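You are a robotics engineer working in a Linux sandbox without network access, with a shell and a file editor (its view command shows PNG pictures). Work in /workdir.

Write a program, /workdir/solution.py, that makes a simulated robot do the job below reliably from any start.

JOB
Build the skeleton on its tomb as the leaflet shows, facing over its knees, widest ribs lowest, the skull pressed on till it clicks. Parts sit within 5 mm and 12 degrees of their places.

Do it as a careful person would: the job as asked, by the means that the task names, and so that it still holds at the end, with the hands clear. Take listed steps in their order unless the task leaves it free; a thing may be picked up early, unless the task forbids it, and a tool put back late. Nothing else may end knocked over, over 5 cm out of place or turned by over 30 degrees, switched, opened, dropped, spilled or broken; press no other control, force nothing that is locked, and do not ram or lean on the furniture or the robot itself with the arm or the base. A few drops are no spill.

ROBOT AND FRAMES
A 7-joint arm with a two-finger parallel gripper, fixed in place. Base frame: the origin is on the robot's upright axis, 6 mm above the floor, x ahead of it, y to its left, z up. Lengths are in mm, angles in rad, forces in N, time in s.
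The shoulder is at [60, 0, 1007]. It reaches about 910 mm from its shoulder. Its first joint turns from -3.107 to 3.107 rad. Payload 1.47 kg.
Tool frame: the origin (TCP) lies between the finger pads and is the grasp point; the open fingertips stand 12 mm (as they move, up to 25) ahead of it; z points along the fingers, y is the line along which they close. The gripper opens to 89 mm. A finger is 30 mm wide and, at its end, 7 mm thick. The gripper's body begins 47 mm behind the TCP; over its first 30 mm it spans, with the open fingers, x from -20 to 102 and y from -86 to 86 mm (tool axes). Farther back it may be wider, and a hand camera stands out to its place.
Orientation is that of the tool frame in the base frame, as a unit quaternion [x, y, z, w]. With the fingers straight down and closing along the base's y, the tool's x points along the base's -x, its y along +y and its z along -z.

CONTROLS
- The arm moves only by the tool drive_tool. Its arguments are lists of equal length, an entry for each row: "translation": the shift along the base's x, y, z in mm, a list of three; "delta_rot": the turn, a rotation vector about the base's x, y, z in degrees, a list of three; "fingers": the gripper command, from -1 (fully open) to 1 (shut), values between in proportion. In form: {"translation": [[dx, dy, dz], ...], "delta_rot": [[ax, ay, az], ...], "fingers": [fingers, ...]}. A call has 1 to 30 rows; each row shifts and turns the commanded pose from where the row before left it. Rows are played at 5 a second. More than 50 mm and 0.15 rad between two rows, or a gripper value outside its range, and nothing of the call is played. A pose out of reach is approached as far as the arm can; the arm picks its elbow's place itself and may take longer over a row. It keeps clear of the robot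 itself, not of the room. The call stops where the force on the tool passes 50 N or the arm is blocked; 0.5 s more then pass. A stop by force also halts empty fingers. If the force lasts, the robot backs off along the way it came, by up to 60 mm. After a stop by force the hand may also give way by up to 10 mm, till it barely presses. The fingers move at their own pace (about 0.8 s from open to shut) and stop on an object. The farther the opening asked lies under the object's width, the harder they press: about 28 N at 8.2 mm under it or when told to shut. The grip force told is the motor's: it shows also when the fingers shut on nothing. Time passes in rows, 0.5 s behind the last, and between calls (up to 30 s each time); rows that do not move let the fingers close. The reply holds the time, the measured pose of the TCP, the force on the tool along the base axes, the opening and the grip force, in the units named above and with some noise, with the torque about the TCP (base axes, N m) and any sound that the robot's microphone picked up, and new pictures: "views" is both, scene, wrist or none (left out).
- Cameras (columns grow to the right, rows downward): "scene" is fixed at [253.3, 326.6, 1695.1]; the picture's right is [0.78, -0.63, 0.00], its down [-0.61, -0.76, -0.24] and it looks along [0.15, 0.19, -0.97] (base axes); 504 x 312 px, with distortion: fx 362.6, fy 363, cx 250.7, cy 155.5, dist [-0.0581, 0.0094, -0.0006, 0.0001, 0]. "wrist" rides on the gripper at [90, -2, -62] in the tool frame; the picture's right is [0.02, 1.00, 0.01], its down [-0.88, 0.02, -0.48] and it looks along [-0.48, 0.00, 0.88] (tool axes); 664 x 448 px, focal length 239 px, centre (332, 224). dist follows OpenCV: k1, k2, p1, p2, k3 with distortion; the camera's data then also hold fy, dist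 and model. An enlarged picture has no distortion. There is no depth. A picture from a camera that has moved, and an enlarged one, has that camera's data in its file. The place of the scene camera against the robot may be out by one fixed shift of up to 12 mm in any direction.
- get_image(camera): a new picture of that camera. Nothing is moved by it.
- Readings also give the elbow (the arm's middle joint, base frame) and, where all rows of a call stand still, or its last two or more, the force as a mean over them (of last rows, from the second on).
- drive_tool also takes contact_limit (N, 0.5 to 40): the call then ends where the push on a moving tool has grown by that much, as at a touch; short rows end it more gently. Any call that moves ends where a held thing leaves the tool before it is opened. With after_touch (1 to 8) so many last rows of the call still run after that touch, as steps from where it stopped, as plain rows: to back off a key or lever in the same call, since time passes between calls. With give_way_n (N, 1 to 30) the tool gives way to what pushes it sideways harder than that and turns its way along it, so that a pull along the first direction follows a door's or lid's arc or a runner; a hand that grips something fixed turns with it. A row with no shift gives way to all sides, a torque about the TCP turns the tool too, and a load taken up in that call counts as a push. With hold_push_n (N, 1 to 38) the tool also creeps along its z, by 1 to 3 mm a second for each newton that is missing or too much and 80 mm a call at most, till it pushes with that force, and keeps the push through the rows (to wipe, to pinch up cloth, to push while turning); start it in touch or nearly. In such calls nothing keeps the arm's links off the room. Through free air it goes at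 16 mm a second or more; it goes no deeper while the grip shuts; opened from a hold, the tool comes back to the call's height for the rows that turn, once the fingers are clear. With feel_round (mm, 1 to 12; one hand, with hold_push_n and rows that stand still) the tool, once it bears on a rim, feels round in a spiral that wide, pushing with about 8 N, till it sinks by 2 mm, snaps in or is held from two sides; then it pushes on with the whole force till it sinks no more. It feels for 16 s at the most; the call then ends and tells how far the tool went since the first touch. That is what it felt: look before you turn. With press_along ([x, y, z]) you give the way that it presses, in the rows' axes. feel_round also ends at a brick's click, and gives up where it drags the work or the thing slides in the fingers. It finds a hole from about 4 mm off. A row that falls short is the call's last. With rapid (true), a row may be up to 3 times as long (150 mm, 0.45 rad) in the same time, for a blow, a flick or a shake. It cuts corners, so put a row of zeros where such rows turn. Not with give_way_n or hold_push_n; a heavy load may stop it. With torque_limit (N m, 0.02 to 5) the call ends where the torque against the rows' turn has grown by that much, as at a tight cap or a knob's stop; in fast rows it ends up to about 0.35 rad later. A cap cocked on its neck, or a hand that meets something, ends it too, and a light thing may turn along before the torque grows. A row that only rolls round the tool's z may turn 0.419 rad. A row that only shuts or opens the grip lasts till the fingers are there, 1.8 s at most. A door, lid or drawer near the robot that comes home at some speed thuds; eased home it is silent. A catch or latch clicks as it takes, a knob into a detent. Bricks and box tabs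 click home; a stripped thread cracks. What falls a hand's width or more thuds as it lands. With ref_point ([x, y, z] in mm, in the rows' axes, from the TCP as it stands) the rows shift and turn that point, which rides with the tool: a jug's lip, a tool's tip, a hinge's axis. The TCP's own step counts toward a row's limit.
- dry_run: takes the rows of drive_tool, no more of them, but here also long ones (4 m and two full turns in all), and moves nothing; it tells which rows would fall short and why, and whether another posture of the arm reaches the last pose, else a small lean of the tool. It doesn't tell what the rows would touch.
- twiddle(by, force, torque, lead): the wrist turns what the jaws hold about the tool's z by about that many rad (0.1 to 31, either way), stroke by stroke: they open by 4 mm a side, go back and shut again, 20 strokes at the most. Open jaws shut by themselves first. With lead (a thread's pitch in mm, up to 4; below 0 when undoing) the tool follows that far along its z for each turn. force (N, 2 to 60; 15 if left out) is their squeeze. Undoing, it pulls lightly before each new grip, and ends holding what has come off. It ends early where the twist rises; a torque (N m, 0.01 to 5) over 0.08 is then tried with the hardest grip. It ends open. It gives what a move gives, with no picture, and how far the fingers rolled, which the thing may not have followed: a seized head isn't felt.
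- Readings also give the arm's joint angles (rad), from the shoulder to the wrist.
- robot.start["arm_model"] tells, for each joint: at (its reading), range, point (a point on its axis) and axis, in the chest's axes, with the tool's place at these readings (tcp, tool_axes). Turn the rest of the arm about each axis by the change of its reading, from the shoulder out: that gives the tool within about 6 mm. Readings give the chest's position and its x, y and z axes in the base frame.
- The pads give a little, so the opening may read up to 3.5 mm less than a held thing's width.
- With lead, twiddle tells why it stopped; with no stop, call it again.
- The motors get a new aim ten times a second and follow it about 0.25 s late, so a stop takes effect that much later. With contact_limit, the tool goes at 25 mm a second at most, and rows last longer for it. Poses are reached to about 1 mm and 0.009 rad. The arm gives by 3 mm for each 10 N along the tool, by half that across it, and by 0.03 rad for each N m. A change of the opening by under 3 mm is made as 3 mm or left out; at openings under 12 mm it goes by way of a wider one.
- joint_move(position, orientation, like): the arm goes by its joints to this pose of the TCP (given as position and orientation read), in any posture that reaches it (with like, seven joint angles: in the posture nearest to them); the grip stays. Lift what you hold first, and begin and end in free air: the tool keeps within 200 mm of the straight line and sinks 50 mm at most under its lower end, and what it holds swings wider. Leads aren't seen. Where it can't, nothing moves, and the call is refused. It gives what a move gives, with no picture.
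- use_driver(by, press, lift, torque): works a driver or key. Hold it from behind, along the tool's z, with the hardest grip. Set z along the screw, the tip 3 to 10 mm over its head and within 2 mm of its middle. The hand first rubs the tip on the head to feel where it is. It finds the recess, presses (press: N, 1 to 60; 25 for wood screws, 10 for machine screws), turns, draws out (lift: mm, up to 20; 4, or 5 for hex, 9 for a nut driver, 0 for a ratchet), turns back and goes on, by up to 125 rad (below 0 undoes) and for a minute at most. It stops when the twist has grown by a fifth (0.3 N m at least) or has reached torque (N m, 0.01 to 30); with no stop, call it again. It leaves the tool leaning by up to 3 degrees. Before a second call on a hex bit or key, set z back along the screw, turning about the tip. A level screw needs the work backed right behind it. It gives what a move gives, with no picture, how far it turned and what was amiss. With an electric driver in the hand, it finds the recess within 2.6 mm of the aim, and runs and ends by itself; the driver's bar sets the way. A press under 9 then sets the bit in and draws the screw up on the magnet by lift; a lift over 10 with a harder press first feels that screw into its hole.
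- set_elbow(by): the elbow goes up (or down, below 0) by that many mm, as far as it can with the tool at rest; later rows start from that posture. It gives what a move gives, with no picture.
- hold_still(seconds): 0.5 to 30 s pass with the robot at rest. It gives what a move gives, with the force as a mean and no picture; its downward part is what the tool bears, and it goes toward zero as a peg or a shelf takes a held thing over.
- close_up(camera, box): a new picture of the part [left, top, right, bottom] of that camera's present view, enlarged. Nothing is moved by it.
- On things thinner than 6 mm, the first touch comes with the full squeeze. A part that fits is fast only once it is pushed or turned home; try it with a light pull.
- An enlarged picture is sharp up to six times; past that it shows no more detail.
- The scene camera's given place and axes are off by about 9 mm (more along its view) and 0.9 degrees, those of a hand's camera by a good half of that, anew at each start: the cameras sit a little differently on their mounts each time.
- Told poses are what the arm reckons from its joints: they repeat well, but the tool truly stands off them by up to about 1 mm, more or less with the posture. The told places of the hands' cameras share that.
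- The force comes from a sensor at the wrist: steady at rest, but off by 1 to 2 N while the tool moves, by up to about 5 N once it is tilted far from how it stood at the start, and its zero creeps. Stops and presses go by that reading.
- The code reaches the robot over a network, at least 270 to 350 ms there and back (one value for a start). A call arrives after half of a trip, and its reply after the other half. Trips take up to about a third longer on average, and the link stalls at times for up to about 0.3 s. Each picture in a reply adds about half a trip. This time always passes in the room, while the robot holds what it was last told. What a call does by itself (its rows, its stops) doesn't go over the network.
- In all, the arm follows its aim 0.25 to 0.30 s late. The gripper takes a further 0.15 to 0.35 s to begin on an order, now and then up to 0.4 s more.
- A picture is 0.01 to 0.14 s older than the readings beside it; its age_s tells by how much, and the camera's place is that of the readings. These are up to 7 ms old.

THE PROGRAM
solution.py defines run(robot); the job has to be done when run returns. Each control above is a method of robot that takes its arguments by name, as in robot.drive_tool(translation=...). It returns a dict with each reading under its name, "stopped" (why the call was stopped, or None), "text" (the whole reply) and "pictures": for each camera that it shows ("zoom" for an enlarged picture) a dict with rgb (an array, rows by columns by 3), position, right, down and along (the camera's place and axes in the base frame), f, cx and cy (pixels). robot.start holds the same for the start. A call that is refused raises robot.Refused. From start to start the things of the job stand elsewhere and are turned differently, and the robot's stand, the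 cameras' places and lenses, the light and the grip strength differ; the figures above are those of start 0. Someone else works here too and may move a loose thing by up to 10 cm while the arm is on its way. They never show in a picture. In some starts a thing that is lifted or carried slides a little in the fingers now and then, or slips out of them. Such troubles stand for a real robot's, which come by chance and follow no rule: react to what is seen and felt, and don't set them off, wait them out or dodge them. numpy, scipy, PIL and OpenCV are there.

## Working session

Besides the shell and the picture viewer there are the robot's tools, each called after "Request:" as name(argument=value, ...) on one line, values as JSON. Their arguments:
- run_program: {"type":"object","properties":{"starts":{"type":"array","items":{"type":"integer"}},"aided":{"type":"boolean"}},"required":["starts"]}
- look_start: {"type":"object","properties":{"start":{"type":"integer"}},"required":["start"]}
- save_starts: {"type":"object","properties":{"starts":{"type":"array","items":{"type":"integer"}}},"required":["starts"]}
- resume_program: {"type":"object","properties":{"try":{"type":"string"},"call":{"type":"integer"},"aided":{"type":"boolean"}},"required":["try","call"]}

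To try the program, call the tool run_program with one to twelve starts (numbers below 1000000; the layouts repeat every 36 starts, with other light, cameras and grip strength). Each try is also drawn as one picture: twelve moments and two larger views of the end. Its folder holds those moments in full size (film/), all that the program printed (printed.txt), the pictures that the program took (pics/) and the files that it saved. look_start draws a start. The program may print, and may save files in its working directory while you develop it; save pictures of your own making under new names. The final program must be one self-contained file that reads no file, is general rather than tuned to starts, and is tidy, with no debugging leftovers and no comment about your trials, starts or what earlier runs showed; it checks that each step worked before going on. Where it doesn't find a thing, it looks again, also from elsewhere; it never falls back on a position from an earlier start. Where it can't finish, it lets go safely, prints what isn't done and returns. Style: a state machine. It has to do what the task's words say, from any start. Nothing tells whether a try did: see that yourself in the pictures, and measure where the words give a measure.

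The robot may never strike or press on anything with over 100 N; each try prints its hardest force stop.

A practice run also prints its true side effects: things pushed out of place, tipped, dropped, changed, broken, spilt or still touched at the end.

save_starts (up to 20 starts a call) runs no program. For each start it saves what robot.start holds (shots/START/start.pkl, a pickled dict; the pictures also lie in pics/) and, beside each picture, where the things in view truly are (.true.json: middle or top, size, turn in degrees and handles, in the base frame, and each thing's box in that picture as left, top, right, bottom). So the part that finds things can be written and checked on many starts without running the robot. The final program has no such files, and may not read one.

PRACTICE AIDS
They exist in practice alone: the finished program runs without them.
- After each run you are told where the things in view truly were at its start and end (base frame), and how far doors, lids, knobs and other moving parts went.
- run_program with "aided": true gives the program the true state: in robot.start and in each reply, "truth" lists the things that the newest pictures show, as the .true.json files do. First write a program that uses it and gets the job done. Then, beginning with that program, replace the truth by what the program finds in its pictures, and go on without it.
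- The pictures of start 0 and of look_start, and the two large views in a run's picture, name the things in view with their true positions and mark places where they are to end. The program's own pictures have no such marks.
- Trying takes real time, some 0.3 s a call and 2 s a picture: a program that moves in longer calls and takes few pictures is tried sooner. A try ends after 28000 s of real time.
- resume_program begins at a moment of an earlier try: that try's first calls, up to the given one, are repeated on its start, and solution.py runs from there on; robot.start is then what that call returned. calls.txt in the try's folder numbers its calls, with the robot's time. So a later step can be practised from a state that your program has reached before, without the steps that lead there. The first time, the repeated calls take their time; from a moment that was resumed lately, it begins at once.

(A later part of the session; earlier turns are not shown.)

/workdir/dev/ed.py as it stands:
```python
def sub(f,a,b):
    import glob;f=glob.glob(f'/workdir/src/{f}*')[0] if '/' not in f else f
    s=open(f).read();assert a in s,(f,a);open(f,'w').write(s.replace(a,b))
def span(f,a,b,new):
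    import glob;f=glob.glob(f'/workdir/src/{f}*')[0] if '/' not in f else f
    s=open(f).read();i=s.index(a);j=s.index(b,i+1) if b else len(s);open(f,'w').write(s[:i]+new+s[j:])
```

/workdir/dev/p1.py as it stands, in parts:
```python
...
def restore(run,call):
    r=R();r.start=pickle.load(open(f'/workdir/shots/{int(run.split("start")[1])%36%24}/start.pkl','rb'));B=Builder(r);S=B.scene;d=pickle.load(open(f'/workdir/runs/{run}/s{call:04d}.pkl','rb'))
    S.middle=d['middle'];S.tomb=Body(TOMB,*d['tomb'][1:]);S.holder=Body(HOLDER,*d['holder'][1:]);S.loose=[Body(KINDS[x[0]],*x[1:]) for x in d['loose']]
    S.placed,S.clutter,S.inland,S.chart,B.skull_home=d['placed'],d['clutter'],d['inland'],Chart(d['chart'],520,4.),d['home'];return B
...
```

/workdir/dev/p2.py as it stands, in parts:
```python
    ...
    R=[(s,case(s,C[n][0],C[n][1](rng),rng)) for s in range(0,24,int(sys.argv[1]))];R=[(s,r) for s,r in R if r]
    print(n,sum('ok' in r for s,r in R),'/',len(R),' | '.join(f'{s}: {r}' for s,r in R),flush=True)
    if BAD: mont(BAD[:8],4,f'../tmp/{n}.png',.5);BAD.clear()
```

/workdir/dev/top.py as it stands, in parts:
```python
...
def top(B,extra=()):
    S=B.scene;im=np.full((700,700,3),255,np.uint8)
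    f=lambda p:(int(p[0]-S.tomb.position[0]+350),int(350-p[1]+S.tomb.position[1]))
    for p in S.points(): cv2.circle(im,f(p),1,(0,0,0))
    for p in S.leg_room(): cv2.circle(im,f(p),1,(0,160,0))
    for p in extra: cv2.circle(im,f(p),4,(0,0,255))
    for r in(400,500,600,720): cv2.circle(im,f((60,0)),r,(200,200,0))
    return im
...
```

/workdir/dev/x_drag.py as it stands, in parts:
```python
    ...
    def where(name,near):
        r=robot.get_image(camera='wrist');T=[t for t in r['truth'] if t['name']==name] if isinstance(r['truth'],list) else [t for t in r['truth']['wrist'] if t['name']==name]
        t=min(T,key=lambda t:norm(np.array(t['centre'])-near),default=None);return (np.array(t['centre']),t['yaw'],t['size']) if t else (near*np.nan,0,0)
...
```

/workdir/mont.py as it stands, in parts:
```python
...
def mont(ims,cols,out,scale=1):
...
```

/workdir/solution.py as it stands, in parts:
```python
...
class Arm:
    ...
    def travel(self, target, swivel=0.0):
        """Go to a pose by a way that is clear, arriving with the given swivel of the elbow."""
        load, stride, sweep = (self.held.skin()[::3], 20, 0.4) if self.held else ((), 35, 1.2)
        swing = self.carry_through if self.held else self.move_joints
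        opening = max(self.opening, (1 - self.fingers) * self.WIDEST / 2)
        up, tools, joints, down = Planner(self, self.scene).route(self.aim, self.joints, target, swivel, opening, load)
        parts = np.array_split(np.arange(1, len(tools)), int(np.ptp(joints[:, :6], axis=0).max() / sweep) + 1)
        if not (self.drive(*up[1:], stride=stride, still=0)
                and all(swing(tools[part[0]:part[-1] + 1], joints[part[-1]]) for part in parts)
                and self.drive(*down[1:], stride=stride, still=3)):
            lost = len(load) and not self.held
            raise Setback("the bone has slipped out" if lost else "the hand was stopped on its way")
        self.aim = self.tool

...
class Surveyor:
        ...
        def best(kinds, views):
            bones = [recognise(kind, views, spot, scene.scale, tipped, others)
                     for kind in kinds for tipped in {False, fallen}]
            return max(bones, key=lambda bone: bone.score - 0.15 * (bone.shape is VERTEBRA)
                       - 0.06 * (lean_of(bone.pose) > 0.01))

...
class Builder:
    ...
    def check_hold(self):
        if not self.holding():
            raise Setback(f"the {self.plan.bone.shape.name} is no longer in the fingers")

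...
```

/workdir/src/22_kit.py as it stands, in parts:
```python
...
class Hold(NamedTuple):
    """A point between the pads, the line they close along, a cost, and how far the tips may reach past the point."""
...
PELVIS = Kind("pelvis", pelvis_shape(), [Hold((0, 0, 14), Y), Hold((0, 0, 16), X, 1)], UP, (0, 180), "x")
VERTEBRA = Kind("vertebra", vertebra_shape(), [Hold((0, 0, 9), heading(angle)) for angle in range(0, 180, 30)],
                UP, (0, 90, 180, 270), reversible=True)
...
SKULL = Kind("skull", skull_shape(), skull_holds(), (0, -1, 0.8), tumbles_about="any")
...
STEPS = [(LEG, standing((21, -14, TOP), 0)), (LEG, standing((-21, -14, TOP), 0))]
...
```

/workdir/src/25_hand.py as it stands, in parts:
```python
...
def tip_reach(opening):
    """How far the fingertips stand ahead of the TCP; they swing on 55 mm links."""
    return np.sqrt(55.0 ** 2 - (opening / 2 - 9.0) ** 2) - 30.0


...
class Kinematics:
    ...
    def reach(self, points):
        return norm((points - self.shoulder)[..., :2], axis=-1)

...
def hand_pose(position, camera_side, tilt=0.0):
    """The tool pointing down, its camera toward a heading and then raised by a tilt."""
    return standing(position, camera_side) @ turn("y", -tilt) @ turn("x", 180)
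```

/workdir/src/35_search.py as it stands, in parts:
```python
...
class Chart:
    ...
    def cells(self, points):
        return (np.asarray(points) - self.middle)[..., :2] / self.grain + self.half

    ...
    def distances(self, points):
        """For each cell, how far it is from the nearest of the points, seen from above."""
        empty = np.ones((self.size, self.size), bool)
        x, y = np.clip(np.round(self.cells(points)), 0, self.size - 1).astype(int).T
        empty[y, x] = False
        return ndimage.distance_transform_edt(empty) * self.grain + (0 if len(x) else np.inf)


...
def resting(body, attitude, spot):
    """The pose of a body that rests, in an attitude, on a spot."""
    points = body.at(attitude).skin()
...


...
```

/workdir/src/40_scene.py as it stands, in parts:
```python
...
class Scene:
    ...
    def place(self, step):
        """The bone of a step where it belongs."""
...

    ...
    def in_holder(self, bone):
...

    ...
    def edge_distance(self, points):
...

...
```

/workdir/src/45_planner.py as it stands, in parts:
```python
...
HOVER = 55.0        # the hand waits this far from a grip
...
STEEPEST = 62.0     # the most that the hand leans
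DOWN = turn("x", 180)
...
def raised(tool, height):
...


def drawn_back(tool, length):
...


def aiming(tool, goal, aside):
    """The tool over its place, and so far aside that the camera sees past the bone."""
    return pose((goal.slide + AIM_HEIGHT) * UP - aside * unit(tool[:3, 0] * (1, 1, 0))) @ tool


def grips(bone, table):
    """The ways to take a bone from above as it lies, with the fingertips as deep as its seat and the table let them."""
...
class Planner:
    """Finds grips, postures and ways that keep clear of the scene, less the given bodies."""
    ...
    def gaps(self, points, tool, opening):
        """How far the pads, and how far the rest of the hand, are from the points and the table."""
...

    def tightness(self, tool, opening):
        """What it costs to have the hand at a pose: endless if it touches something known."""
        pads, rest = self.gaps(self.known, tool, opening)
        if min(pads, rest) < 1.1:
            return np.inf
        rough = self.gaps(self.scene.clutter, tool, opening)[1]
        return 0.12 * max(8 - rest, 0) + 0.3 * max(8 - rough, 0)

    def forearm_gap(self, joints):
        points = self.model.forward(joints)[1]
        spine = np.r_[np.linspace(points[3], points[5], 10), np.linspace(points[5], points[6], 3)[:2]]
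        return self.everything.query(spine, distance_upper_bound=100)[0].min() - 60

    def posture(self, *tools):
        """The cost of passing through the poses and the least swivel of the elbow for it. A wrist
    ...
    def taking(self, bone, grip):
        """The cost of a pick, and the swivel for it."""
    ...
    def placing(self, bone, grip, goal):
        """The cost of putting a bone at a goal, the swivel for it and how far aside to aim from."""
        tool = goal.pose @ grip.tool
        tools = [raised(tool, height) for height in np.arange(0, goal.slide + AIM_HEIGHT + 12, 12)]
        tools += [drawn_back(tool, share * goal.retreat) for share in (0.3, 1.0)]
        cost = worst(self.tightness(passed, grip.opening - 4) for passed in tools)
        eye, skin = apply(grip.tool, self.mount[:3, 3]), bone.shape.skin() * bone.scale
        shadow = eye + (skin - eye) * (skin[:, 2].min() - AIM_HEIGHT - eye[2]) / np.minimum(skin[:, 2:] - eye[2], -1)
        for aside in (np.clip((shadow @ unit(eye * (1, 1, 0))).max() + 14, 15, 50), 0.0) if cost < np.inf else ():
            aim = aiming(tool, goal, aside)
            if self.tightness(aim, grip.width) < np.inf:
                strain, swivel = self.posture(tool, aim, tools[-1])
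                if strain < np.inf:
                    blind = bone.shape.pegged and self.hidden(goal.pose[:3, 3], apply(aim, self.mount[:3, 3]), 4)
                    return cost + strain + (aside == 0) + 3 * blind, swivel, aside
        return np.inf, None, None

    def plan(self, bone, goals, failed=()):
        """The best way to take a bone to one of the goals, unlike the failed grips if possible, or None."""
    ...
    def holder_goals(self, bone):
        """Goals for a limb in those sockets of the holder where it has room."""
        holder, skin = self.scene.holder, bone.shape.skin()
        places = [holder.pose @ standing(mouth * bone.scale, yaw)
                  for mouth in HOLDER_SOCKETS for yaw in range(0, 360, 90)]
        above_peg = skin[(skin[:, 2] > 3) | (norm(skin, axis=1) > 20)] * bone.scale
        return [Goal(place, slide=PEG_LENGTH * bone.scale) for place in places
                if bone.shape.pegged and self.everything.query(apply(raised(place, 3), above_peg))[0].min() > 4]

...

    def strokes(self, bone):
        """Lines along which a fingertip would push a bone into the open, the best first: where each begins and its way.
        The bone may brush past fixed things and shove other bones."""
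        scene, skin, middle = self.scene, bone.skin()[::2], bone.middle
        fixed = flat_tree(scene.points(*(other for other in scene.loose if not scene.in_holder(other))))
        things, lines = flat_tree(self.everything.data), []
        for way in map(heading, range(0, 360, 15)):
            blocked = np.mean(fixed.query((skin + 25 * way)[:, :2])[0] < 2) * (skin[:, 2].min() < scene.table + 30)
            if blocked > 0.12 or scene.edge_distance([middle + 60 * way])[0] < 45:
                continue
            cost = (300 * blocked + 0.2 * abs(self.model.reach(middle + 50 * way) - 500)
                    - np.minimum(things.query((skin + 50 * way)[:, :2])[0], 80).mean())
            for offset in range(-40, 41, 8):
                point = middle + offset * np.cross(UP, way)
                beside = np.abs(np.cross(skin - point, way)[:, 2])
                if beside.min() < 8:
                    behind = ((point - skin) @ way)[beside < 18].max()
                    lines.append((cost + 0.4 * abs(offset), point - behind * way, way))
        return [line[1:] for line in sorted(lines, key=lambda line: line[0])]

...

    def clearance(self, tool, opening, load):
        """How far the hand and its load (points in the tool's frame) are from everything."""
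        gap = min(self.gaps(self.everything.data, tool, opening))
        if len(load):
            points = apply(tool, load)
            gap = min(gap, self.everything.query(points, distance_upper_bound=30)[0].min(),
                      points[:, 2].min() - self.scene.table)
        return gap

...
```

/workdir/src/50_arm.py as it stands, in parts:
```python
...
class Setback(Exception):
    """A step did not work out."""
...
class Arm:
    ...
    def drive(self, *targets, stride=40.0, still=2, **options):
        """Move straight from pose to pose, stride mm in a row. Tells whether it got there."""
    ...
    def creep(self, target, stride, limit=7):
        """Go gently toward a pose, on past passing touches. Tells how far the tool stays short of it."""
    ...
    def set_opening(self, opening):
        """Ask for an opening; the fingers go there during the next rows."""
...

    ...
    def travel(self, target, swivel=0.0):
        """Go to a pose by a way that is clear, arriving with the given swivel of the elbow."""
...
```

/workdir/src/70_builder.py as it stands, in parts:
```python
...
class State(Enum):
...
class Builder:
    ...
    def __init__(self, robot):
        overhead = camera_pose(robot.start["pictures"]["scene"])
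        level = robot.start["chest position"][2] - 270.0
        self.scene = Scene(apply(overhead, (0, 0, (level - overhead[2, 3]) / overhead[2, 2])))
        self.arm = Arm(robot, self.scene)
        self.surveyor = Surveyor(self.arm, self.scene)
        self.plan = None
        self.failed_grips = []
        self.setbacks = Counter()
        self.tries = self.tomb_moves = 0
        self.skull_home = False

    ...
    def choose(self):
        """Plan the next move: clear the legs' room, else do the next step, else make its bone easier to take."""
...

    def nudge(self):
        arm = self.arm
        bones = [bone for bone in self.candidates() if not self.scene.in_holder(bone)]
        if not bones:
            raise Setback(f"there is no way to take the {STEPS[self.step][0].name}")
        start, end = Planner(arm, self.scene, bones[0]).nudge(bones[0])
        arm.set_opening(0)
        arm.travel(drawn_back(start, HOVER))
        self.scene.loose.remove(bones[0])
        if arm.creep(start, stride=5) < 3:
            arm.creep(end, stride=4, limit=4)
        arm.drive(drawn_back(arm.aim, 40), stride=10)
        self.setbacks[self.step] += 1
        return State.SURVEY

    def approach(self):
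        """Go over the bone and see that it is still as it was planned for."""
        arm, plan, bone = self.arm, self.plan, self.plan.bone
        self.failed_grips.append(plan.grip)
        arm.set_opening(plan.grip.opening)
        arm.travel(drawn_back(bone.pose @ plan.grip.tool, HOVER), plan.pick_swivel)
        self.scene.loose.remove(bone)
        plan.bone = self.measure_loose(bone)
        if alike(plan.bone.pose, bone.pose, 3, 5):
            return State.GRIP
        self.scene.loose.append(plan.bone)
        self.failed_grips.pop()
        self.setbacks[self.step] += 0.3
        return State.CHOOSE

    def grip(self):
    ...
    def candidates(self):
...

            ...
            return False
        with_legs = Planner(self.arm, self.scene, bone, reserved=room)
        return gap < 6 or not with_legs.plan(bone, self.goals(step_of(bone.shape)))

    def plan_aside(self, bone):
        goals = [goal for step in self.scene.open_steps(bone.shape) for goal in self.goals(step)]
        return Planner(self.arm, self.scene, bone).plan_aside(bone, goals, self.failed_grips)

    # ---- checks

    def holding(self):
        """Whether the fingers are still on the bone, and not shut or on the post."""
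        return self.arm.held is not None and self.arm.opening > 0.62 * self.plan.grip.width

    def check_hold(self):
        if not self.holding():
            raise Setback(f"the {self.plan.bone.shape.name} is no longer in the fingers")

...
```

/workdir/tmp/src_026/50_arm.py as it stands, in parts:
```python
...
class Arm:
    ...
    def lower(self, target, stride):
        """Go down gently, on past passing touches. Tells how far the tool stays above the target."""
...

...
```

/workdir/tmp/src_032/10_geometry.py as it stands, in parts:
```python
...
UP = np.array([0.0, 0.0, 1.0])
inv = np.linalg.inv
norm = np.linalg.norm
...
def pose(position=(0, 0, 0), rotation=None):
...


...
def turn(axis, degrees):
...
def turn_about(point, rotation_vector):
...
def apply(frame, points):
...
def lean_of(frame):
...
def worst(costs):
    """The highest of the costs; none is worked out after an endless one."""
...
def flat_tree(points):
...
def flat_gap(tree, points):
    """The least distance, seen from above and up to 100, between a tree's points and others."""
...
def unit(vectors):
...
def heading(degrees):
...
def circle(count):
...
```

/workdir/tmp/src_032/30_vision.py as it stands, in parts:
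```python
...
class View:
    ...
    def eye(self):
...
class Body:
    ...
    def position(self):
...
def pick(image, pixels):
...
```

Request:
run_program(starts=[0,3], aided=true)

```text
start 0: the program ran to its end; ended at 459 s after 236 calls; force stops 0; side effects: none; picture: runs/034_start0/film.png
truly, at the start (base frame, mm): stone tomb middle [404.0, 500.0, 820.0], turned -55.0 degrees; pelvis middle [270.0, 467.0, 743.0], turned -118.0 degrees; vertebra middle [485.0, 615.0, 739.0], turned -90.0 degrees; vertebra middle [305.0, 521.0, 739.0], turned -53.0 degrees; wide rib ring middle [216.0, 669.0, 740.0], turned -150.0 degrees; middle rib ring middle [442.0, 313.0, 740.0], turned -125.0 degrees; narrow rib ring middle [564.0, 457.0, 740.0], turned 90.0 degrees; shoulder bone middle [506.0, 586.0, 740.0], turned 27.0 degrees; skeleton leg middle [248.0, 603.0, 777.0], turned -46.0 degrees; skeleton arm middle [315.0, 641.0, 826.0], turned -46.0 degrees; skeleton leg middle [280.0, 569.0, 777.0], turned -46.0 degrees; skeleton arm middle [346.0, 670.0, 826.0], turned -46.0 degrees; skull middle [337.0, 389.0, 756.0], turned 44.0 degrees
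truly, at the end (base frame, mm): stone tomb middle [404.0, 500.0, 820.0], turned -55.0 degrees; pelvis middle [330.0, 432.0, 743.0], turned -118.0 degrees; vertebra middle [523.0, 629.0, 739.0], turned -90.0 degrees; vertebra middle [273.0, 476.0, 739.0], turned -53.0 degrees; wide rib ring middle [172.0, 628.0, 740.0], turned -150.0 degrees; middle rib ring middle [497.0, 360.0, 740.0], turned -126.0 degrees; narrow rib ring middle [620.0, 505.0, 740.0], turned 90.0 degrees; shoulder bone middle [545.0, 586.0, 740.0], turned 27.0 degrees; skeleton leg middle [248.0, 603.0, 777.0], turned -46.0 degrees; skeleton arm middle [315.0, 641.0, 826.0], turned -46.0 degrees; skeleton leg middle [280.0, 569.0, 777.0], turned -46.0 degrees; skeleton arm middle [346.0, 670.0, 826.0], turned -46.0 degrees; skull middle [406.0, 380.0, 756.0], turned 45.0 degrees; pumpkin knob middle [188.0, 754.0, 748.0], turned 111.0 degrees; limb holder middle [317.0, 638.0, 767.0], turned -46.0 degrees; battery candle middle [126.0, 826.0, 769.0], turned 120.0 degrees
skull 0 True dz -1.2 [0.3 0.2 3.6] [-1.5  0.4  5.4] moved 35.1 side -0.0 yaw 1.0 False
skull 45 True dz -1.2 [0.3 0.  3.6] [-1.4  0.1  3.2] moved 36.0 side -3.0 yaw 0.0 False
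pelvis 0 True dz -0.5 [-0.2 -0.6  2.5] [-0.8  0.6  4.1] moved 40.3 side 0.2 yaw 0.0 False
pelvis 45 True dz -2.1 [-0.2 -0.   2.8] [-0.9  0.1  3.2] moved 40.0 side 0.0 yaw 0.0 False
narrow rib ring 0 True dz -0.6 [0.4 0.2 1.9] [-0.6 -1.1  4.3] moved 38.9 side -0.5 yaw 0.0 False
narrow rib ring 45 True dz -2.4 [-0.5  0.   2.5] [-1.1 -0.2  3.6] moved 39.6 side -0.5 yaw 0.0 False
middle rib ring 0 True dz -0.5 [-0.2 -0.   2.5] [-1.4 -0.6  5. ] moved 39.2 side 0.4 yaw -1.0 False
middle rib ring 45 True dz -2.3 [ 0.2 -0.1  2.3] [-0.5 -1.2  3.8] moved 38.4 side -1.4 yaw 0.0 False
shoulder bone 0 none
shoulder bone 45 True dz -2.2 [-0.2 -0.5  2.6] [-0.7  0.2  2.8] moved 39.0 side 0.0 yaw 0.0 False
vertebra 0 none
vertebra 45 True dz -2.3 [-0.6 -0.6  2.9] [-0.9 -0.2  2.9] moved 40.5 side -0.2 yaw 0.0 False
vertebra 0 True dz -0.3 [-0.4 -0.7  2.5] [-0.6  0.4  3.1] moved 30.6 side -0.7 yaw 0.0 False
vertebra 45 True dz -2.2 [-0.2 -0.3  2.7] [1.  0.4 3.9] moved 40.8 side -1.1 yaw 0.0 False
wide rib ring 0 True dz -0.7 [0.2 0.1 2. ] [ 1.1 -0.6  4.2] moved 39.0 side -1.0 yaw 0.0 False
wide rib ring 45 True dz -2.5 [ 0.1 -0.3  2.1] [0.1 0.8 3.6] moved 40.3 side -2.0 yaw 0.0 False

start 3: the program ran to its end; ended at 523 s after 268 calls; force stops 0; side effects: none; picture: runs/034_start3/film.png
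truly, at the start (base frame, mm): stone tomb middle [284.0, 417.0, 825.0], turned -58.0 degrees; pelvis middle [408.0, 513.0, 746.0], turned -96.0 degrees; vertebra middle [477.0, 409.0, 742.0], turned -109.0 degrees; vertebra middle [299.0, 252.0, 742.0], turned 137.0 degrees; wide rib ring middle [528.0, 339.0, 743.0], turned 163.0 degrees; middle rib ring middle [359.0, 538.0, 743.0], turned 35.0 degrees; narrow rib ring middle [180.0, 327.0, 743.0], turned 127.0 degrees; shoulder bone middle [399.0, 283.0, 743.0], turned 172.0 degrees; skeleton leg middle [189.0, 527.0, 781.0], turned -34.0 degrees; skeleton arm middle [249.0, 580.0, 831.0], turned -34.0 degrees; skeleton leg middle [229.0, 501.0, 781.0], turned -34.0 degrees; skeleton arm middle [273.0, 616.0, 831.0], turned -34.0 degrees; skull middle [138.0, 437.0, 759.0], turned -166.0 degrees
truly, at the end (base frame, mm): stone tomb middle [284.0, 417.0, 825.0], turned -58.0 degrees; pelvis middle [395.0, 452.0, 746.0], turned -95.0 degrees; middle rib ring middle [388.0, 513.0, 743.0], turned 29.0 degrees; narrow rib ring middle [214.0, 366.0, 743.0], turned 127.0 degrees; skeleton leg middle [189.0, 527.0, 781.0], turned -34.0 degrees; skeleton arm middle [249.0, 580.0, 831.0], turned -34.0 degrees; skeleton leg middle [229.0, 501.0, 781.0], turned -34.0 degrees; skeleton arm middle [273.0, 616.0, 831.0], turned -34.0 degrees; skull middle [144.0, 406.0, 754.0], turned 156.0 degrees; skeleton leaflet middle [520.0, 620.0, 878.0], turned -41.0 degrees; limb holder middle [252.0, 577.0, 771.0], turned -34.0 degrees; pumpkin knob middle [164.0, 719.0, 750.0], turned -177.0 degrees; lantern roof middle [226.0, 793.0, 765.0], turned -42.0 degrees; battery candle middle [68.0, 749.0, 770.0], turned 79.0 degrees
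skull 0 True dz 0.2 [-0.1 -0.1  2.6] [-1.4 -1.   6.4] moved 24.0 side -7.0 yaw 323.0 False
skull 45 True dz -2.5 [-0.3  0.1  2.5] [-1.8  1.1  5.1] moved 38.4 side -0.9 yaw -1.0 False
pelvis 0 True dz 0.6 [-0.2 -0.1  2.3] [-0.6  1.1  3.5] moved 39.8 side 1.0 yaw 0.0 False
pelvis 45 True dz -1.5 [-0.5 -0.3  2.8] [0.7 0.8 4.4] moved 41.2 side 0.7 yaw 1.0 False
narrow rib ring 0 True dz 0.3 [-0.1 -0.8  2.9] [-1.4 -0.1  4.8] moved 39.0 side 0.0 yaw 0.0 False
narrow rib ring 45 True dz -1.2 [-0.8 -0.6  3.1] [ 0.5 -0.9  3.5] moved 39.3 side 1.8 yaw 0.0 False
vertebra 0 True dz 0.6 [-0.2 -0.   2.3] [ 0.1 -1.1  4.1] moved 39.6 side -0.1 yaw 0.0 False
vertebra 45 True dz -1.3 [ 0.  -0.1  2.8] [-0.5  1.1  4.1] moved 39.8 side 1.0 yaw 0.0 False
shoulder bone 0 True dz 0.5 [-0.1  0.8  2.6] [-0.6 -1.4  5.1] moved 38.6 side 0.3 yaw 0.0 False
shoulder bone 45 True dz -1.2 [-0.1 -0.2  2.7] [-0.7  1.3  4.5] moved 38.6 side -0.3 yaw 0.0 False
vertebra 0 True dz 0.3 [-0.4 -0.3  2.8] [-1.   0.8  4.3] moved 40.5 side -0.0 yaw 0.0 False
vertebra 45 True dz -1.4 [-0.3 -0.2  3.2] [-1.4  0.8  5.2] moved 40.5 side 0.2 yaw 0.0 False
wide rib ring 0 True dz 0.1 [-0.1  0.1  2.3] [ 0.8 -0.6  4.1] moved 41.0 side -0.0 yaw 0.0 False
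wide rib ring 45 True dz -0.8 [-0.2 -0.1  2.9] [ 0.8 -0.7  3.4] moved 37.3 side 0.2 yaw 0.0 False
middle rib ring 0 True dz 0.8 [ 0.1 -0.   2.4] [0.4 1.1 4.1] moved 40.4 side -1.0 yaw 0.0 False
middle rib ring 45 True dz -0.1 [-0.4 -0.9  3.7] [-0.1 -0.1  0. ] moved 38.0 side -2.1 yaw -6.0 False
```

```bash
cd /workdir && python3 - <<'E'
import glob,re,collections,numpy as np
tip=lambda o:np.sqrt(55**2-(o/2-9)**2)-30
St=collections.defaultdict(lambda:[0,0,0]);L=[];SL=[]
for f in sorted(glob.glob('runs/0*/log.txt')):
    if '_DROP' in open(f.replace('log.txt','solution.py')).read() or 'inject' in open(f).read().lower(): continue
    cur=None;state='';first=False
    for l in open(f):
        m=re.search(r'plan (.*) w ([\d.]+) mid \[(.*?)\] lean (\d+)/(\d+)',l)
        if m: mid=list(map(float,m[3].split()));cur=(m[1],mid[0],round(tip(float(m[2]))-mid[2],1),int(m[4]),int(m[5]));done=False
        m=re.match(r'\[(\d+)s c(\d+)\] (\w+)',l)
        if m:
            if m[3]=='CARRY' and state=='GRIP' and cur: St[cur[0]][0]+=1
            if m[3]=='ADAPT' and cur: St[cur[0]][2]+=1;SL.append((f[5:16],cur,best))
            state=m[3];best=(0,)
        m=re.search(r'fitted .* (\d\.\d\d) d (\[.*?\]) r',l)
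        if m and float(m[1])>best[0]: best=(float(m[1]),m[2])
        if ('slipped out' in l or 'no longer in the fingers' in l) and cur: St[cur[0]][1]+=1;L.append((f[5:16],cur,state))
for k,v in St.items(): print(k,v)
for x in L: print(*x)
print()
for x in SL: print(*x)
E
cat dev/drop.py
```

```text
leg [74, 0, 2]
pelvis [42, 4, 0]
vertebra [74, 4, 3]
wide ribs [23, 0, 2]
middle ribs [22, 0, 0]
narrow ribs [23, 2, 1]
shoulder bone [34, 3, 0]
skull [32, 1, 0]
arm [69, 3, 9]
wide rib ring [11, 1, 0]
middle rib ring [12, 1, 1]
narrow rib ring [10, 0, 0]
031_start15 ('shoulder bone', -5.0, np.float64(5.5), 5, 5) CARRY
031_start15 ('shoulder bone', -5.0, np.float64(4.8), 5, 5) CARRY
031_start18 ('narrow ribs', 0.0, np.float64(6.9), 5, 5) CARRY
031_start18 ('skull', -5.0, np.float64(5.0), 5, 5) CARRY
031_start2/ ('narrow ribs', 0.0, np.float64(7.9), 0, 0) CARRY
031_start2/ ('arm', 0.0, np.float64(11.0), 3, 1) CARRY
031_start2/ ('arm', 12.0, np.float64(3.5), 29, 60) CARRY
031_start20 ('arm', 5.0, np.float64(5.0), 56, 56) CARRY
031_start22 ('pelvis', -5.0, np.float64(8.5), 35, 35) CARRY
032_start22 ('middle rib ring', 0.0, np.float64(6.5), 5, 5) CARRY
032_start36 ('vertebra', -9.0, np.float64(4.2), 40, 40) CARRY
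032_start36 ('vertebra', -9.0, np.float64(4.8), 30, 30) CARRY
032_start37 ('pelvis', -5.0, np.float64(9.4), 35, 35) CARRY
032_start40 ('vertebra', -9.0, np.float64(5.2), 40, 40) CARRY
032_start43 ('vertebra', -9.0, np.float64(5.3), 40, 40) CARRY
032_start47 ('pelvis', -5.0, np.float64(8.6), 40, 40) CARRY
032_start47 ('pelvis', -5.0, np.float64(8.6), 40, 40) CARRY
032_start47 ('wide rib ring', -9.0, np.float64(5.9), 25, 25) CARRY
032_start47 ('shoulder bone', 0.0, np.float64(4.4), 10, 10) CARRY

024_start1/ ('leg', -9.0, np.float64(7.4), 8, 5) (0,)
024_start1/ ('leg', -9.0, np.float64(7.4), 8, 5) (0,)
024_start2/ ('narrow ribs', 0.0, np.float64(7.9), 0, 0) (0,)
024_start4/ ('arm', -5.0, np.float64(14.0), 13, 16) (0,)
024_start4/ ('arm', -5.0, np.float64(14.0), 13, 16) (0,)
024_start7/ ('wide ribs', -9.0, np.float64(5.1), 45, 45) (0,)
026_start2/ ('vertebra', -9.0, np.float64(5.0), 40, 40) (0,)
026_start2/ ('vertebra', -9.0, np.float64(5.2), 35, 35) (0,)
026_start2/ ('wide ribs', -9.0, np.float64(5.7), 25, 25) (0,)
031_start15 ('vertebra', -9.0, np.float64(4.7), 30, 30) (0,)
031_start15 ('arm', 0.0, np.float64(14.0), 3, 0) (0,)
031_start15 ('arm', 0.0, np.float64(14.0), 3, 0) (0,)
031_start15 ('arm', 12.0, np.float64(2.7), 40, 50) (0,)
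031_start2/ ('arm', 12.0, np.float64(3.1), 30, 60) (0,)
032_start40 ('arm', 5.0, np.float64(14.0), 2, 4) (0.7, '[ -0.8 -12.   -0.6]')
032_start46 ('middle rib ring', 0.0, np.float64(8.4), 0, 0) (0.94, '[ 2.3  0.3 -0.3]')
032_start47 ('arm', 0.0, np.float64(14.0), 3, 1) (0.88, '[ 2.9 -0.5  0.4]')
032_start47 ('arm', 0.0, np.float64(14.0), 3, 1) (0.95, '[0.5 0.1 1.1]')


# ======== practice only: open the fingers on the way, to exercise the recovery
_rng=np.random.default_rng(0);_left=[None];_todo=[]
_SETS=[[1,6,9],[0,8,10],[1,9,11],[0,8,11]]
_carry=Builder.carry
def _carry2(self):
    if self.step in _todo and self.plan.goal.step is not None:
        _todo.remove(self.step);_left[0]=int(_rng.integers(3,12 if self.step<2 else 22))
    try: return _carry(self)
    finally:
        if _left[0] is not None: _todo.append(self.step+1)
        _left[0]=None
Builder.carry=_carry2
_lu=Builder.lined_up;_once=[3,7]
def _lined(self,within):
    ok=_lu(self,within)
    if ok and within>2 and self.step in _once and self.plan.goal.step is not None: _once.remove(self.step);_left[0]=2
    return ok
Builder.lined_up=_lined
class _Dropper:
    def __init__(s,r): s._r=r;s.start=r.start;s.Refused=r.Refused
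    def __getattr__(s,n): return getattr(s._r,n)
    def drive_tool(s,**k):
        n=len(k['fingers'])
        if _left[0] is None: return s._r.drive_tool(**k)
        if _left[0]>n: _left[0]-=n;return s._r.drive_tool(**k)
        m=_left[0];_left[0]=None
        r=s._r.drive_tool(**{a:b[:m] if isinstance(b,list) else b for a,b in k.items()});z=[[0,0,0]]*12
        r=s._r.drive_tool(translation=z,delta_rot=z,fingers=[max(-1,1-2*(r['opening']+16)/88.9)]*6+[1]*6)
        r['stopped']=f'INJECTED left the tool at {r["position"]}';return r
_run2=run
def run(robot):
    global _rng
    seed=int(abs(robot.start['position'][0])*10);_rng=np.random.default_rng(seed);_todo.extend(_SETS[seed%len(_SETS)]);_p('drops',_todo)
    _run2(_Dropper(robot))
```

```bash
cd /workdir/dev && cat ed.py top.py && cat > e1.py <<'E'
from ed import *
span('45_planner','    def strokes(self, bone):','    def clearance(self','''    def way_out(self):
        """A chart of how hard it is to bring a bone from each cell into the open and in easy reach."""
        scene, chart = self.scene, self.scene.chart
        things = self.everything.data
        free = np.minimum.reduce([chart.distances(things[things[:, 2] > scene.table + 25]),
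                                  2.5 * chart.distances(things) + 8, scene.inland])
        effort = 3 * np.maximum(90 - free, 0) + 0.6 * np.maximum(np.abs(self.model.reach(chart.grid) - 500) - 50, 0)
        toll = chart.grain * (0.2 + (20 / np.maximum(free, 4)) ** 2)
        for rank in (1, 2) * 50:
            neighbours = ndimage.minimum_filter(effort, footprint=ndimage.generate_binary_structure(2, rank))
            effort = np.minimum(effort, neighbours + toll)
        return effort

    def touches(self, bone, on_top, dice):
        """Poses of the shut fingers on top of a bone or low behind it, and the ways in which they can move it."""
        skin, ways = bone.skin(), np.c_[circle(24), np.zeros(24)]
        around = flat_tree(skin).query_ball_point(skin[:, :2], 5)
        tops = skin[[point[2] > skin[near, 2].max() - 0.5 for point, near in zip(skin, around)]]
        for _ in range(4000):
            tilt, roll = dice.choice((0, 0, 20, -20, 40, -40, 60, -60), 2)
            attitude, way = hand_pose((0, 0, 0), dice.uniform(0, 360), tilt) @ turn("x", roll), dice.choice(ways)
            slope, behind = attitude[2, :2], skin[np.argmin(skin @ way)]
            lowest = np.where(np.abs(slope) > 0.01, -np.sign(slope), dice.uniform(-0.7, 0.7, 2)) * (14, 6)
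            point = dice.choice(tops) if on_top else np.r_[(behind - 18 * way)[:2], skin[:, 2].min() + 4]
            tool = pose(point) @ attitude @ pose(-np.r_[lowest, tip_reach(0)])
            if (lean_of(tool @ DOWN) <= STEEPEST and self.nudging(tool) < 1
                    and all(min(self.gaps(skin, passed, 0)) > 1 for passed in lifted_off(tool))):
                yield tool, ways if on_top else [way]

    def nudging(self, *tools):
        """What it costs to have the shut fingers at the poses and to lift them off the last."""
        cost = worst(self.tightness(passed, 0) for passed in [tools[-1]] + lifted_off(tools[-1]))
        return cost if cost >= 1 else cost + self.posture(*tools, lifted_off(tools[0])[-1])[0] / 20

    def nudge(self, bone, on_top, dice):
        """A stroke of the shut fingers that drags or pushes a bone toward the open: its first and last pose, or None."""
        effort, skin, strokes = self.way_out(), bone.skin()[::5], []
        for start, ways in itertools.islice(self.touches(bone, on_top, dice), 30 if on_top else 200):
            for way in ways:
                moves = np.arange(0, 121, 6)[:, None] * way
                efforts = [pick(effort, self.scene.chart.cells(skin + move)).mean() for move in moves]
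                for count, move in enumerate(moves, 0 if on_top else -2):
                    end = pose(move) @ start
                    if (count > 0 and efforts[count] > min(efforts[:count]) + 5) or self.tightness(end, 0) >= 1:
                        break
                    if count > 1:
                        strokes.append((efforts[count] + count + lean_of(start @ DOWN) / 5, start, end))
        strokes.sort(key=lambda stroke: stroke[0])
        return next((stroke[1:] for stroke in strokes if self.nudging(*stroke[1:]) < 1.2), None)

''')
sub('45_planner','''def aiming(''','''def lifted_off(tool):
    return [drawn_back(raised(tool, 5), share * HOVER) for share in (0, 0.25, 0.5, 1)]


def aiming(''')
sub('45_planner','''            if self.tightness(aim, grip.width) < np.inf:
                strain''','''            load = apply(aim @ inv(grip.tool), skin[::3])
            if self.tightness(aim, grip.width) < np.inf and (not aside or self.gap_to(load) > 6):
                strain''')
sub('45_planner','''    def tightness(self''','''    def gap_to(self, points):
        """How far the points are from everything."""
        return self.everything.query(points, distance_upper_bound=100)[0].min()

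    def tightness(self''')
sub('45_planner','self.everything.query(spine, distance_upper_bound=100)[0].min() - 60','self.gap_to(spine) - 60')
sub('45_planner','self.everything.query(apply(raised(place, 3), above_peg))[0].min() > 4','self.gap_to(apply(raised(place, 3), above_peg)) > 4')
E
python3 e1.py; grep -n "def sub\|def span" ed.py
```

```text
def sub(f,a,b):
    import glob;f=glob.glob(f'/workdir/src/{f}*')[0] if '/' not in f else f
    s=open(f).read();assert a in s,(f,a);open(f,'w').write(s.replace(a,b))
def span(f,a,b,new):
    import glob;f=glob.glob(f'/workdir/src/{f}*')[0] if '/' not in f else f
    s=open(f).read();i=s.index(a);j=s.index(b,i+1) if b else len(s);open(f,'w').write(s[:i]+new+s[j:])
from p1 import *
def top(B,extra=()):
    S=B.scene;im=np.full((700,700,3),255,np.uint8)
    f=lambda p:(int(p[0]-S.tomb.position[0]+350),int(350-p[1]+S.tomb.position[1]))
    for p in S.points(): cv2.circle(im,f(p),1,(0,0,0))
    for p in S.leg_room(): cv2.circle(im,f(p),1,(0,160,0))
    for p in extra: cv2.circle(im,f(p),4,(0,0,255))
    for r in(400,500,600,720): cv2.circle(im,f((60,0)),r,(200,200,0))
    return im
if __name__=='__main__':
  for s in range(24):
    B=make(s);print(s,[int(B.arm.model.reach(b.point(b.shape.holds[0][0]))) for b in B.scene.loose])
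  mont([top(make(s)) for s in (1,2,18,20)],4,'../tmp/m.png',.6)
1:def sub(f,a,b):
4:def span(f,a,b,new):
```

```bash
cd /workdir/dev && cat > e1.py <<'E'
from ed import *
span('45_planner','    def nudging(self','    def nudge(self','''    def can_stroke(self, *tools):
        """Whether the shut fingers can pass through the poses and be lifted off the last."""
        return (worst(self.tightness(passed, 0) for passed in [tools[-1]] + lifted_off(tools[-1])) < 1
                and self.posture(*tools, lifted_off(tools[0])[-1])[0] < np.inf)

''')
sub('45_planner','self.nudging(tool) < 1','self.can_stroke(tool)')
sub('45_planner','self.nudging(*stroke[1:]) < 1.2','self.can_stroke(*stroke[1:])')
span('70_builder','    def nudge(self','    def approach(self','''    def nudge(self):
        """Move a bone that cannot be gripped with the shut fingers: drag it, pressing on its top, or push it."""
        arm = self.arm
        bone, on_top, start, end, swivel = self.plan_nudge()
        arm.set_opening(0)
        arm.travel(lifted_off(start)[-1], swivel)
        self.scene.loose.remove(bone)
        if arm.creep(lifted_off(start)[0], stride=5) < 3:
            if not arm.drive(raised(start, -6 * on_top), stride=1, contact_limit=3):
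                arm.drive(raised(arm.aim, -1.5 if on_top else 1.5))
            arm.drive(pose((end - start)[:3, 3]) @ arm.aim, stride=4, contact_limit=5)
        arm.drive(*lifted_off(arm.aim)[::3], stride=10)
        self.setbacks[self.step] += 0.7
        return State.SURVEY

''')
sub('70_builder','''    # ---- checks
''','''    def plan_nudge(self):
        """Dragging is tried first and, for a bone that may roll, pushing every other time."""
        self.nudges += 1
        for bone in self.candidates():
            planner = Planner(self.arm, self.scene, bone)
            rolls = bone.shape in (SKULL, VERTEBRA) and lean_of(bone.pose) > 30
            for on_top in (False, True) if rolls and self.nudges % 2 else (True, False):
                if not self.scene.in_holder(bone) and (stroke := planner.nudge(bone, on_top, self.dice)):
                    return bone, on_top, *stroke, planner.posture(*stroke, lifted_off(stroke[0])[-1])[1]
        raise Setback(f"there is no way to take the {STEPS[self.step][0].name}")

    # ---- checks
''')
sub('70_builder','self.tries = self.tomb_moves = 0','self.tries = self.tomb_moves = self.nudges = 0\n        self.dice = np.random.default_rng(0)')
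E
python3 e1.py; cat > t_n.py <<'E'
from p1 import *
def chain(B,bone,n=6):
    S=B.scene;out=[];t0=time.time()
    while len(out)<n:
        try:
            r=B.choose()
            if r is State.NUDGE:
                t=time.time();b,top,u,v,sw=B.plan_nudge();d=(v-u)[:3,3];b.pose=pose(d-unit(d)*(0 if top else 12))@b.pose;out.append(f'{"D" if top else "P"}{norm(d):.0f}@{lean_of(u@DOWN):.0f}'+(f'({time.time()-t:.0f}s)' if time.time()-t>10 else ''));continue
            p=B.plan;l=f'{lean_of(p.bone.pose@p.grip.tool@DOWN):.0f}/{lean_of(p.goal.pose@p.grip.tool@DOWN):.0f}'
            if p.goal.step is not None: out.append('ok'+l);break
            p.bone.pose=p.goal.pose;out.append(('H' if p.goal.slide else 'A')+l)
            if not p.bone.shape.pegged:
                q=p.bone;L=lean_of(q.pose);m=q.middle;m[2]=S.table;out[-1]+=f'>{L:.0f}'+('^' if q.skin()[:,2].min()>S.table+3 else '')
                if L>.1: q.pose=resting(q,turn_about(m,unit(np.cross(q.pose[:3,2],UP))*(L-90*round(L/90))*1.)@q.pose,m)
        except Setback as e: out.append('NOWAY');break
    return ' '.join(out)+(f' {time.time()-t0:.0f}s' if time.time()-t0>15 else '')
if __name__=='__main__':
  for run,c in (('032_start36',354),('032_start43',279),('032_start40',591),('032_start40',492)):
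    B=restore(run,c);b=B.candidates()[0];print(run,chain(B,b),b.middle,B.plan and B.plan.aside)
E
python3 t_n.py
```

```text
032_start36 D90@0(28s) D12@0 P24@0 D12@0 P24@0 D12@0 52s [221.35 523.9  743.25] None
032_start43 D72@20 ok29/30 [428.32 405.98 745.88] 21.23496210328985
032_start40 D108@20(16s) H35/56 ok30/29 35s [408.74 537.76 830.23] 0.0
032_start40 ok2/4 [414.06 605.74 828.94] 0.0
```

```bash
cd /workdir/dev && cat > t_n2.py <<'E'
from t_n import *
from top import top
def field(B,b):
    S=B.scene;E=Planner(B.arm,S,b).way_out();im=top(B);yy,xx=np.mgrid[:700,:700]
    P=np.dstack([xx-350+S.tomb.position[0],350-yy+S.tomb.position[1],0*xx]).reshape(-1,3);e=pick(E,S.chart.cells(P)).reshape(700,700)
    im=np.minimum(im,cv2.applyColorMap(np.clip(e*2,0,255).astype(np.uint8),cv2.COLORMAP_JET)//2+127)
    for p in b.skin(): cv2.circle(im,(int(p[0]-S.tomb.position[0]+350),int(350-p[1]+S.tomb.position[1])),1,(0,0,255))
    return im
if __name__=='__main__':
  ims=[]
  for run,c in (('032_start36',354),('032_start40',591)):
    B=restore(run,c);b=B.candidates()[0];print(chain(B,b,1));ims.append(field(B,b))
    P=Planner(B.arm,B.scene,b);G=list(grips(b,B.scene.table));print(len(G),[(round(lean_of(b.pose@g.tool@DOWN)),round(lean_of(g.tool@DOWN)),P.taking(b,g)[0]) for g in G[:30]],lean_of(b.pose),b.skin()[:,2].min()-B.scene.table)
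  mont(ims,2,'../tmp/m.png',.8)
E
python3 t_n2.py
```

```text
D90@0(28s) 28s
0 [] 90.00887684670259 -0.1482984274247201
D108@20(16s) 17s
124 [(60, 32, inf), (55, 37, inf), (50, 41, inf), (45, 46, inf), (40, 51, 0.0), (35, 56, 0.0), (30, 61, 0.0), (30, 61, 0.0), (25, 66, 0.0), (10, 80, 0.0), (5, 85, 0.0), (0, 90, 0.0), (0, 90, 0.0), (5, 95, 0.5599999999999999), (10, 100, inf), (15, 105, inf), (20, 110, inf), (20, 110, inf), (25, 114, inf), (25, 114, inf), (30, 119, inf), (30, 119, inf), (35, 124, inf), (40, 129, inf), (45, 134, inf), (50, 139, inf), (55, 143, inf), (60, 148, inf), (60, 148, inf), (55, 143, inf)] 89.91024393275474 -0.47395326928767645
```

View /workdir/tmp/m.png

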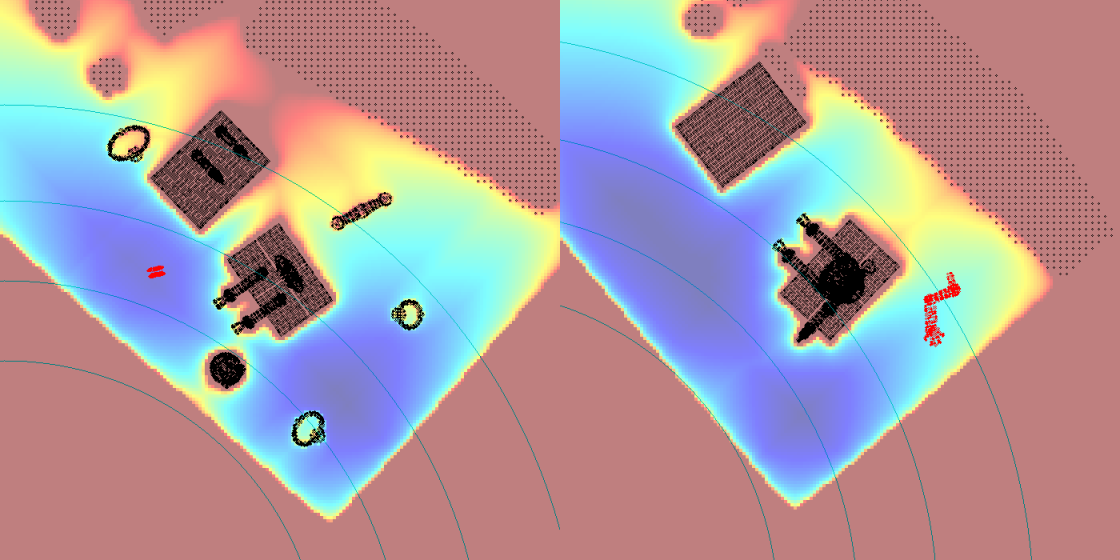

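```bash
cd /workdir/dev && cat > e1.py <<'E'
from ed import *
sub('22_kit','[Hold((0, 0, 9), heading(angle)) for angle in range(0, 180, 30)]','[Hold((0, 0, 9), heading(angle)) for angle in range(0, 180, 15)]')
E
python3 e1.py; cat > p3.py <<'E'
# offline: recovery for fallen bones in real scenes
from t_n2 import *
RUNS=[r.split('/')[-1] for r in sorted(glob.glob('/workdir/runs/03[12]_*'))]
def scene(run,step):
    for f in sorted(glob.glob(f'/workdir/runs/{run}/s*.pkl')):
        if len(pickle.load(open(f,'rb'))['placed'])==step: return restore(run,int(f[-8:-4]))
C=dict(leg=(1,lambda r:turn('y',r.choice([90,-90]))),arm=(11,lambda r:(lambda q:turn('x',90*q)@turn('z',-4*q))(r.choice([1,-1]))),pel=(2,lambda r:turn('x',r.choice([0,90,180]))),
 verS=(4,lambda r:turn('x',90)@turn('z',r.random()*90)),ver=(4,lambda r:np.eye(4)),rib=(6,lambda r:np.eye(4)),sho=(8,lambda r:turn('x',r.choice([0,90]))),sku=(9,lambda r:turn('x',75)@turn('z',r.random()*360)))
def setup(n,i,seed=0):
    rng=np.random.default_rng([i,seed,C[n][0]]);B=scene(RUNS[i],C[n][0])
    if not B or not B.candidates(): return None,None
    S=B.scene;bone=B.candidates()[0];P=Planner(B.arm,S,bone);E=P.everything.data;tree=flat_tree(np.r_[S.tomb.skin(),S.holder.skin()]);a,b=bone.position,S.place(C[n][0]).position;att=C[n][1](rng);cl=flat_tree(S.clutter)
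    while True:
        p=a+(b-a)*min(1,rng.random()*2.5)+rng.normal(0,55,3);p[2]=S.table
        bone.pose=resting(bone,turn('z',rng.random()*360)@att,p)
        if flat_gap(tree,bone.skin())>2.2 and P.gap_to(bone.skin())>2 and flat_gap(cl,bone.skin())>6 and S.edge_distance([p])[0]>5: return B,bone
if __name__=='__main__':
  for n in sys.argv[2:]:
    R=[];BAD=[]
    for i in range(len(RUNS)):
        B,bone=setup(n,i,int(sys.argv[1]))
        if not B: continue
        s0=bone.skin();r=chain(B,bone);R.append((i,r))
        if 'ok' not in r:
            im=field(B,bone);cv2.putText(im,f'{n} {i} {r}',(10,40),0,.8,(0,0,0),2);BAD.append(im)
            for p in s0: cv2.circle(im,(int(p[0]-B.scene.tomb.position[0]+350),int(350-p[1]+B.scene.tomb.position[1])),0,(255,0,255))
    print(n,sum('ok' in r for s,r in R),'/',len(R),' | '.join(f'{s}: {r}' for s,r in R if not r.startswith('ok')),flush=True)
    for k,im in enumerate(BAD): cv2.imwrite(f'../tmp/bad_{n}{k}.png',im)
E
rm -f ../tmp/bad_*; export OMP_NUM_THREADS=1 OPENBLAS_NUM_THREADS=1; (python3 p3.py 0 ver verS rib sho arm > ../tmp/a.txt 2>&1 &  python3 p3.py 0 pel sku leg > ../tmp/b.txt 2>&1; wait); cat ../tmp/a.txt ../tmp/b.txt
```

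```text
Still running in the background as job /tmp/bash_jobs.1000/b5c1a38c7ac6 (pid 8513).
```

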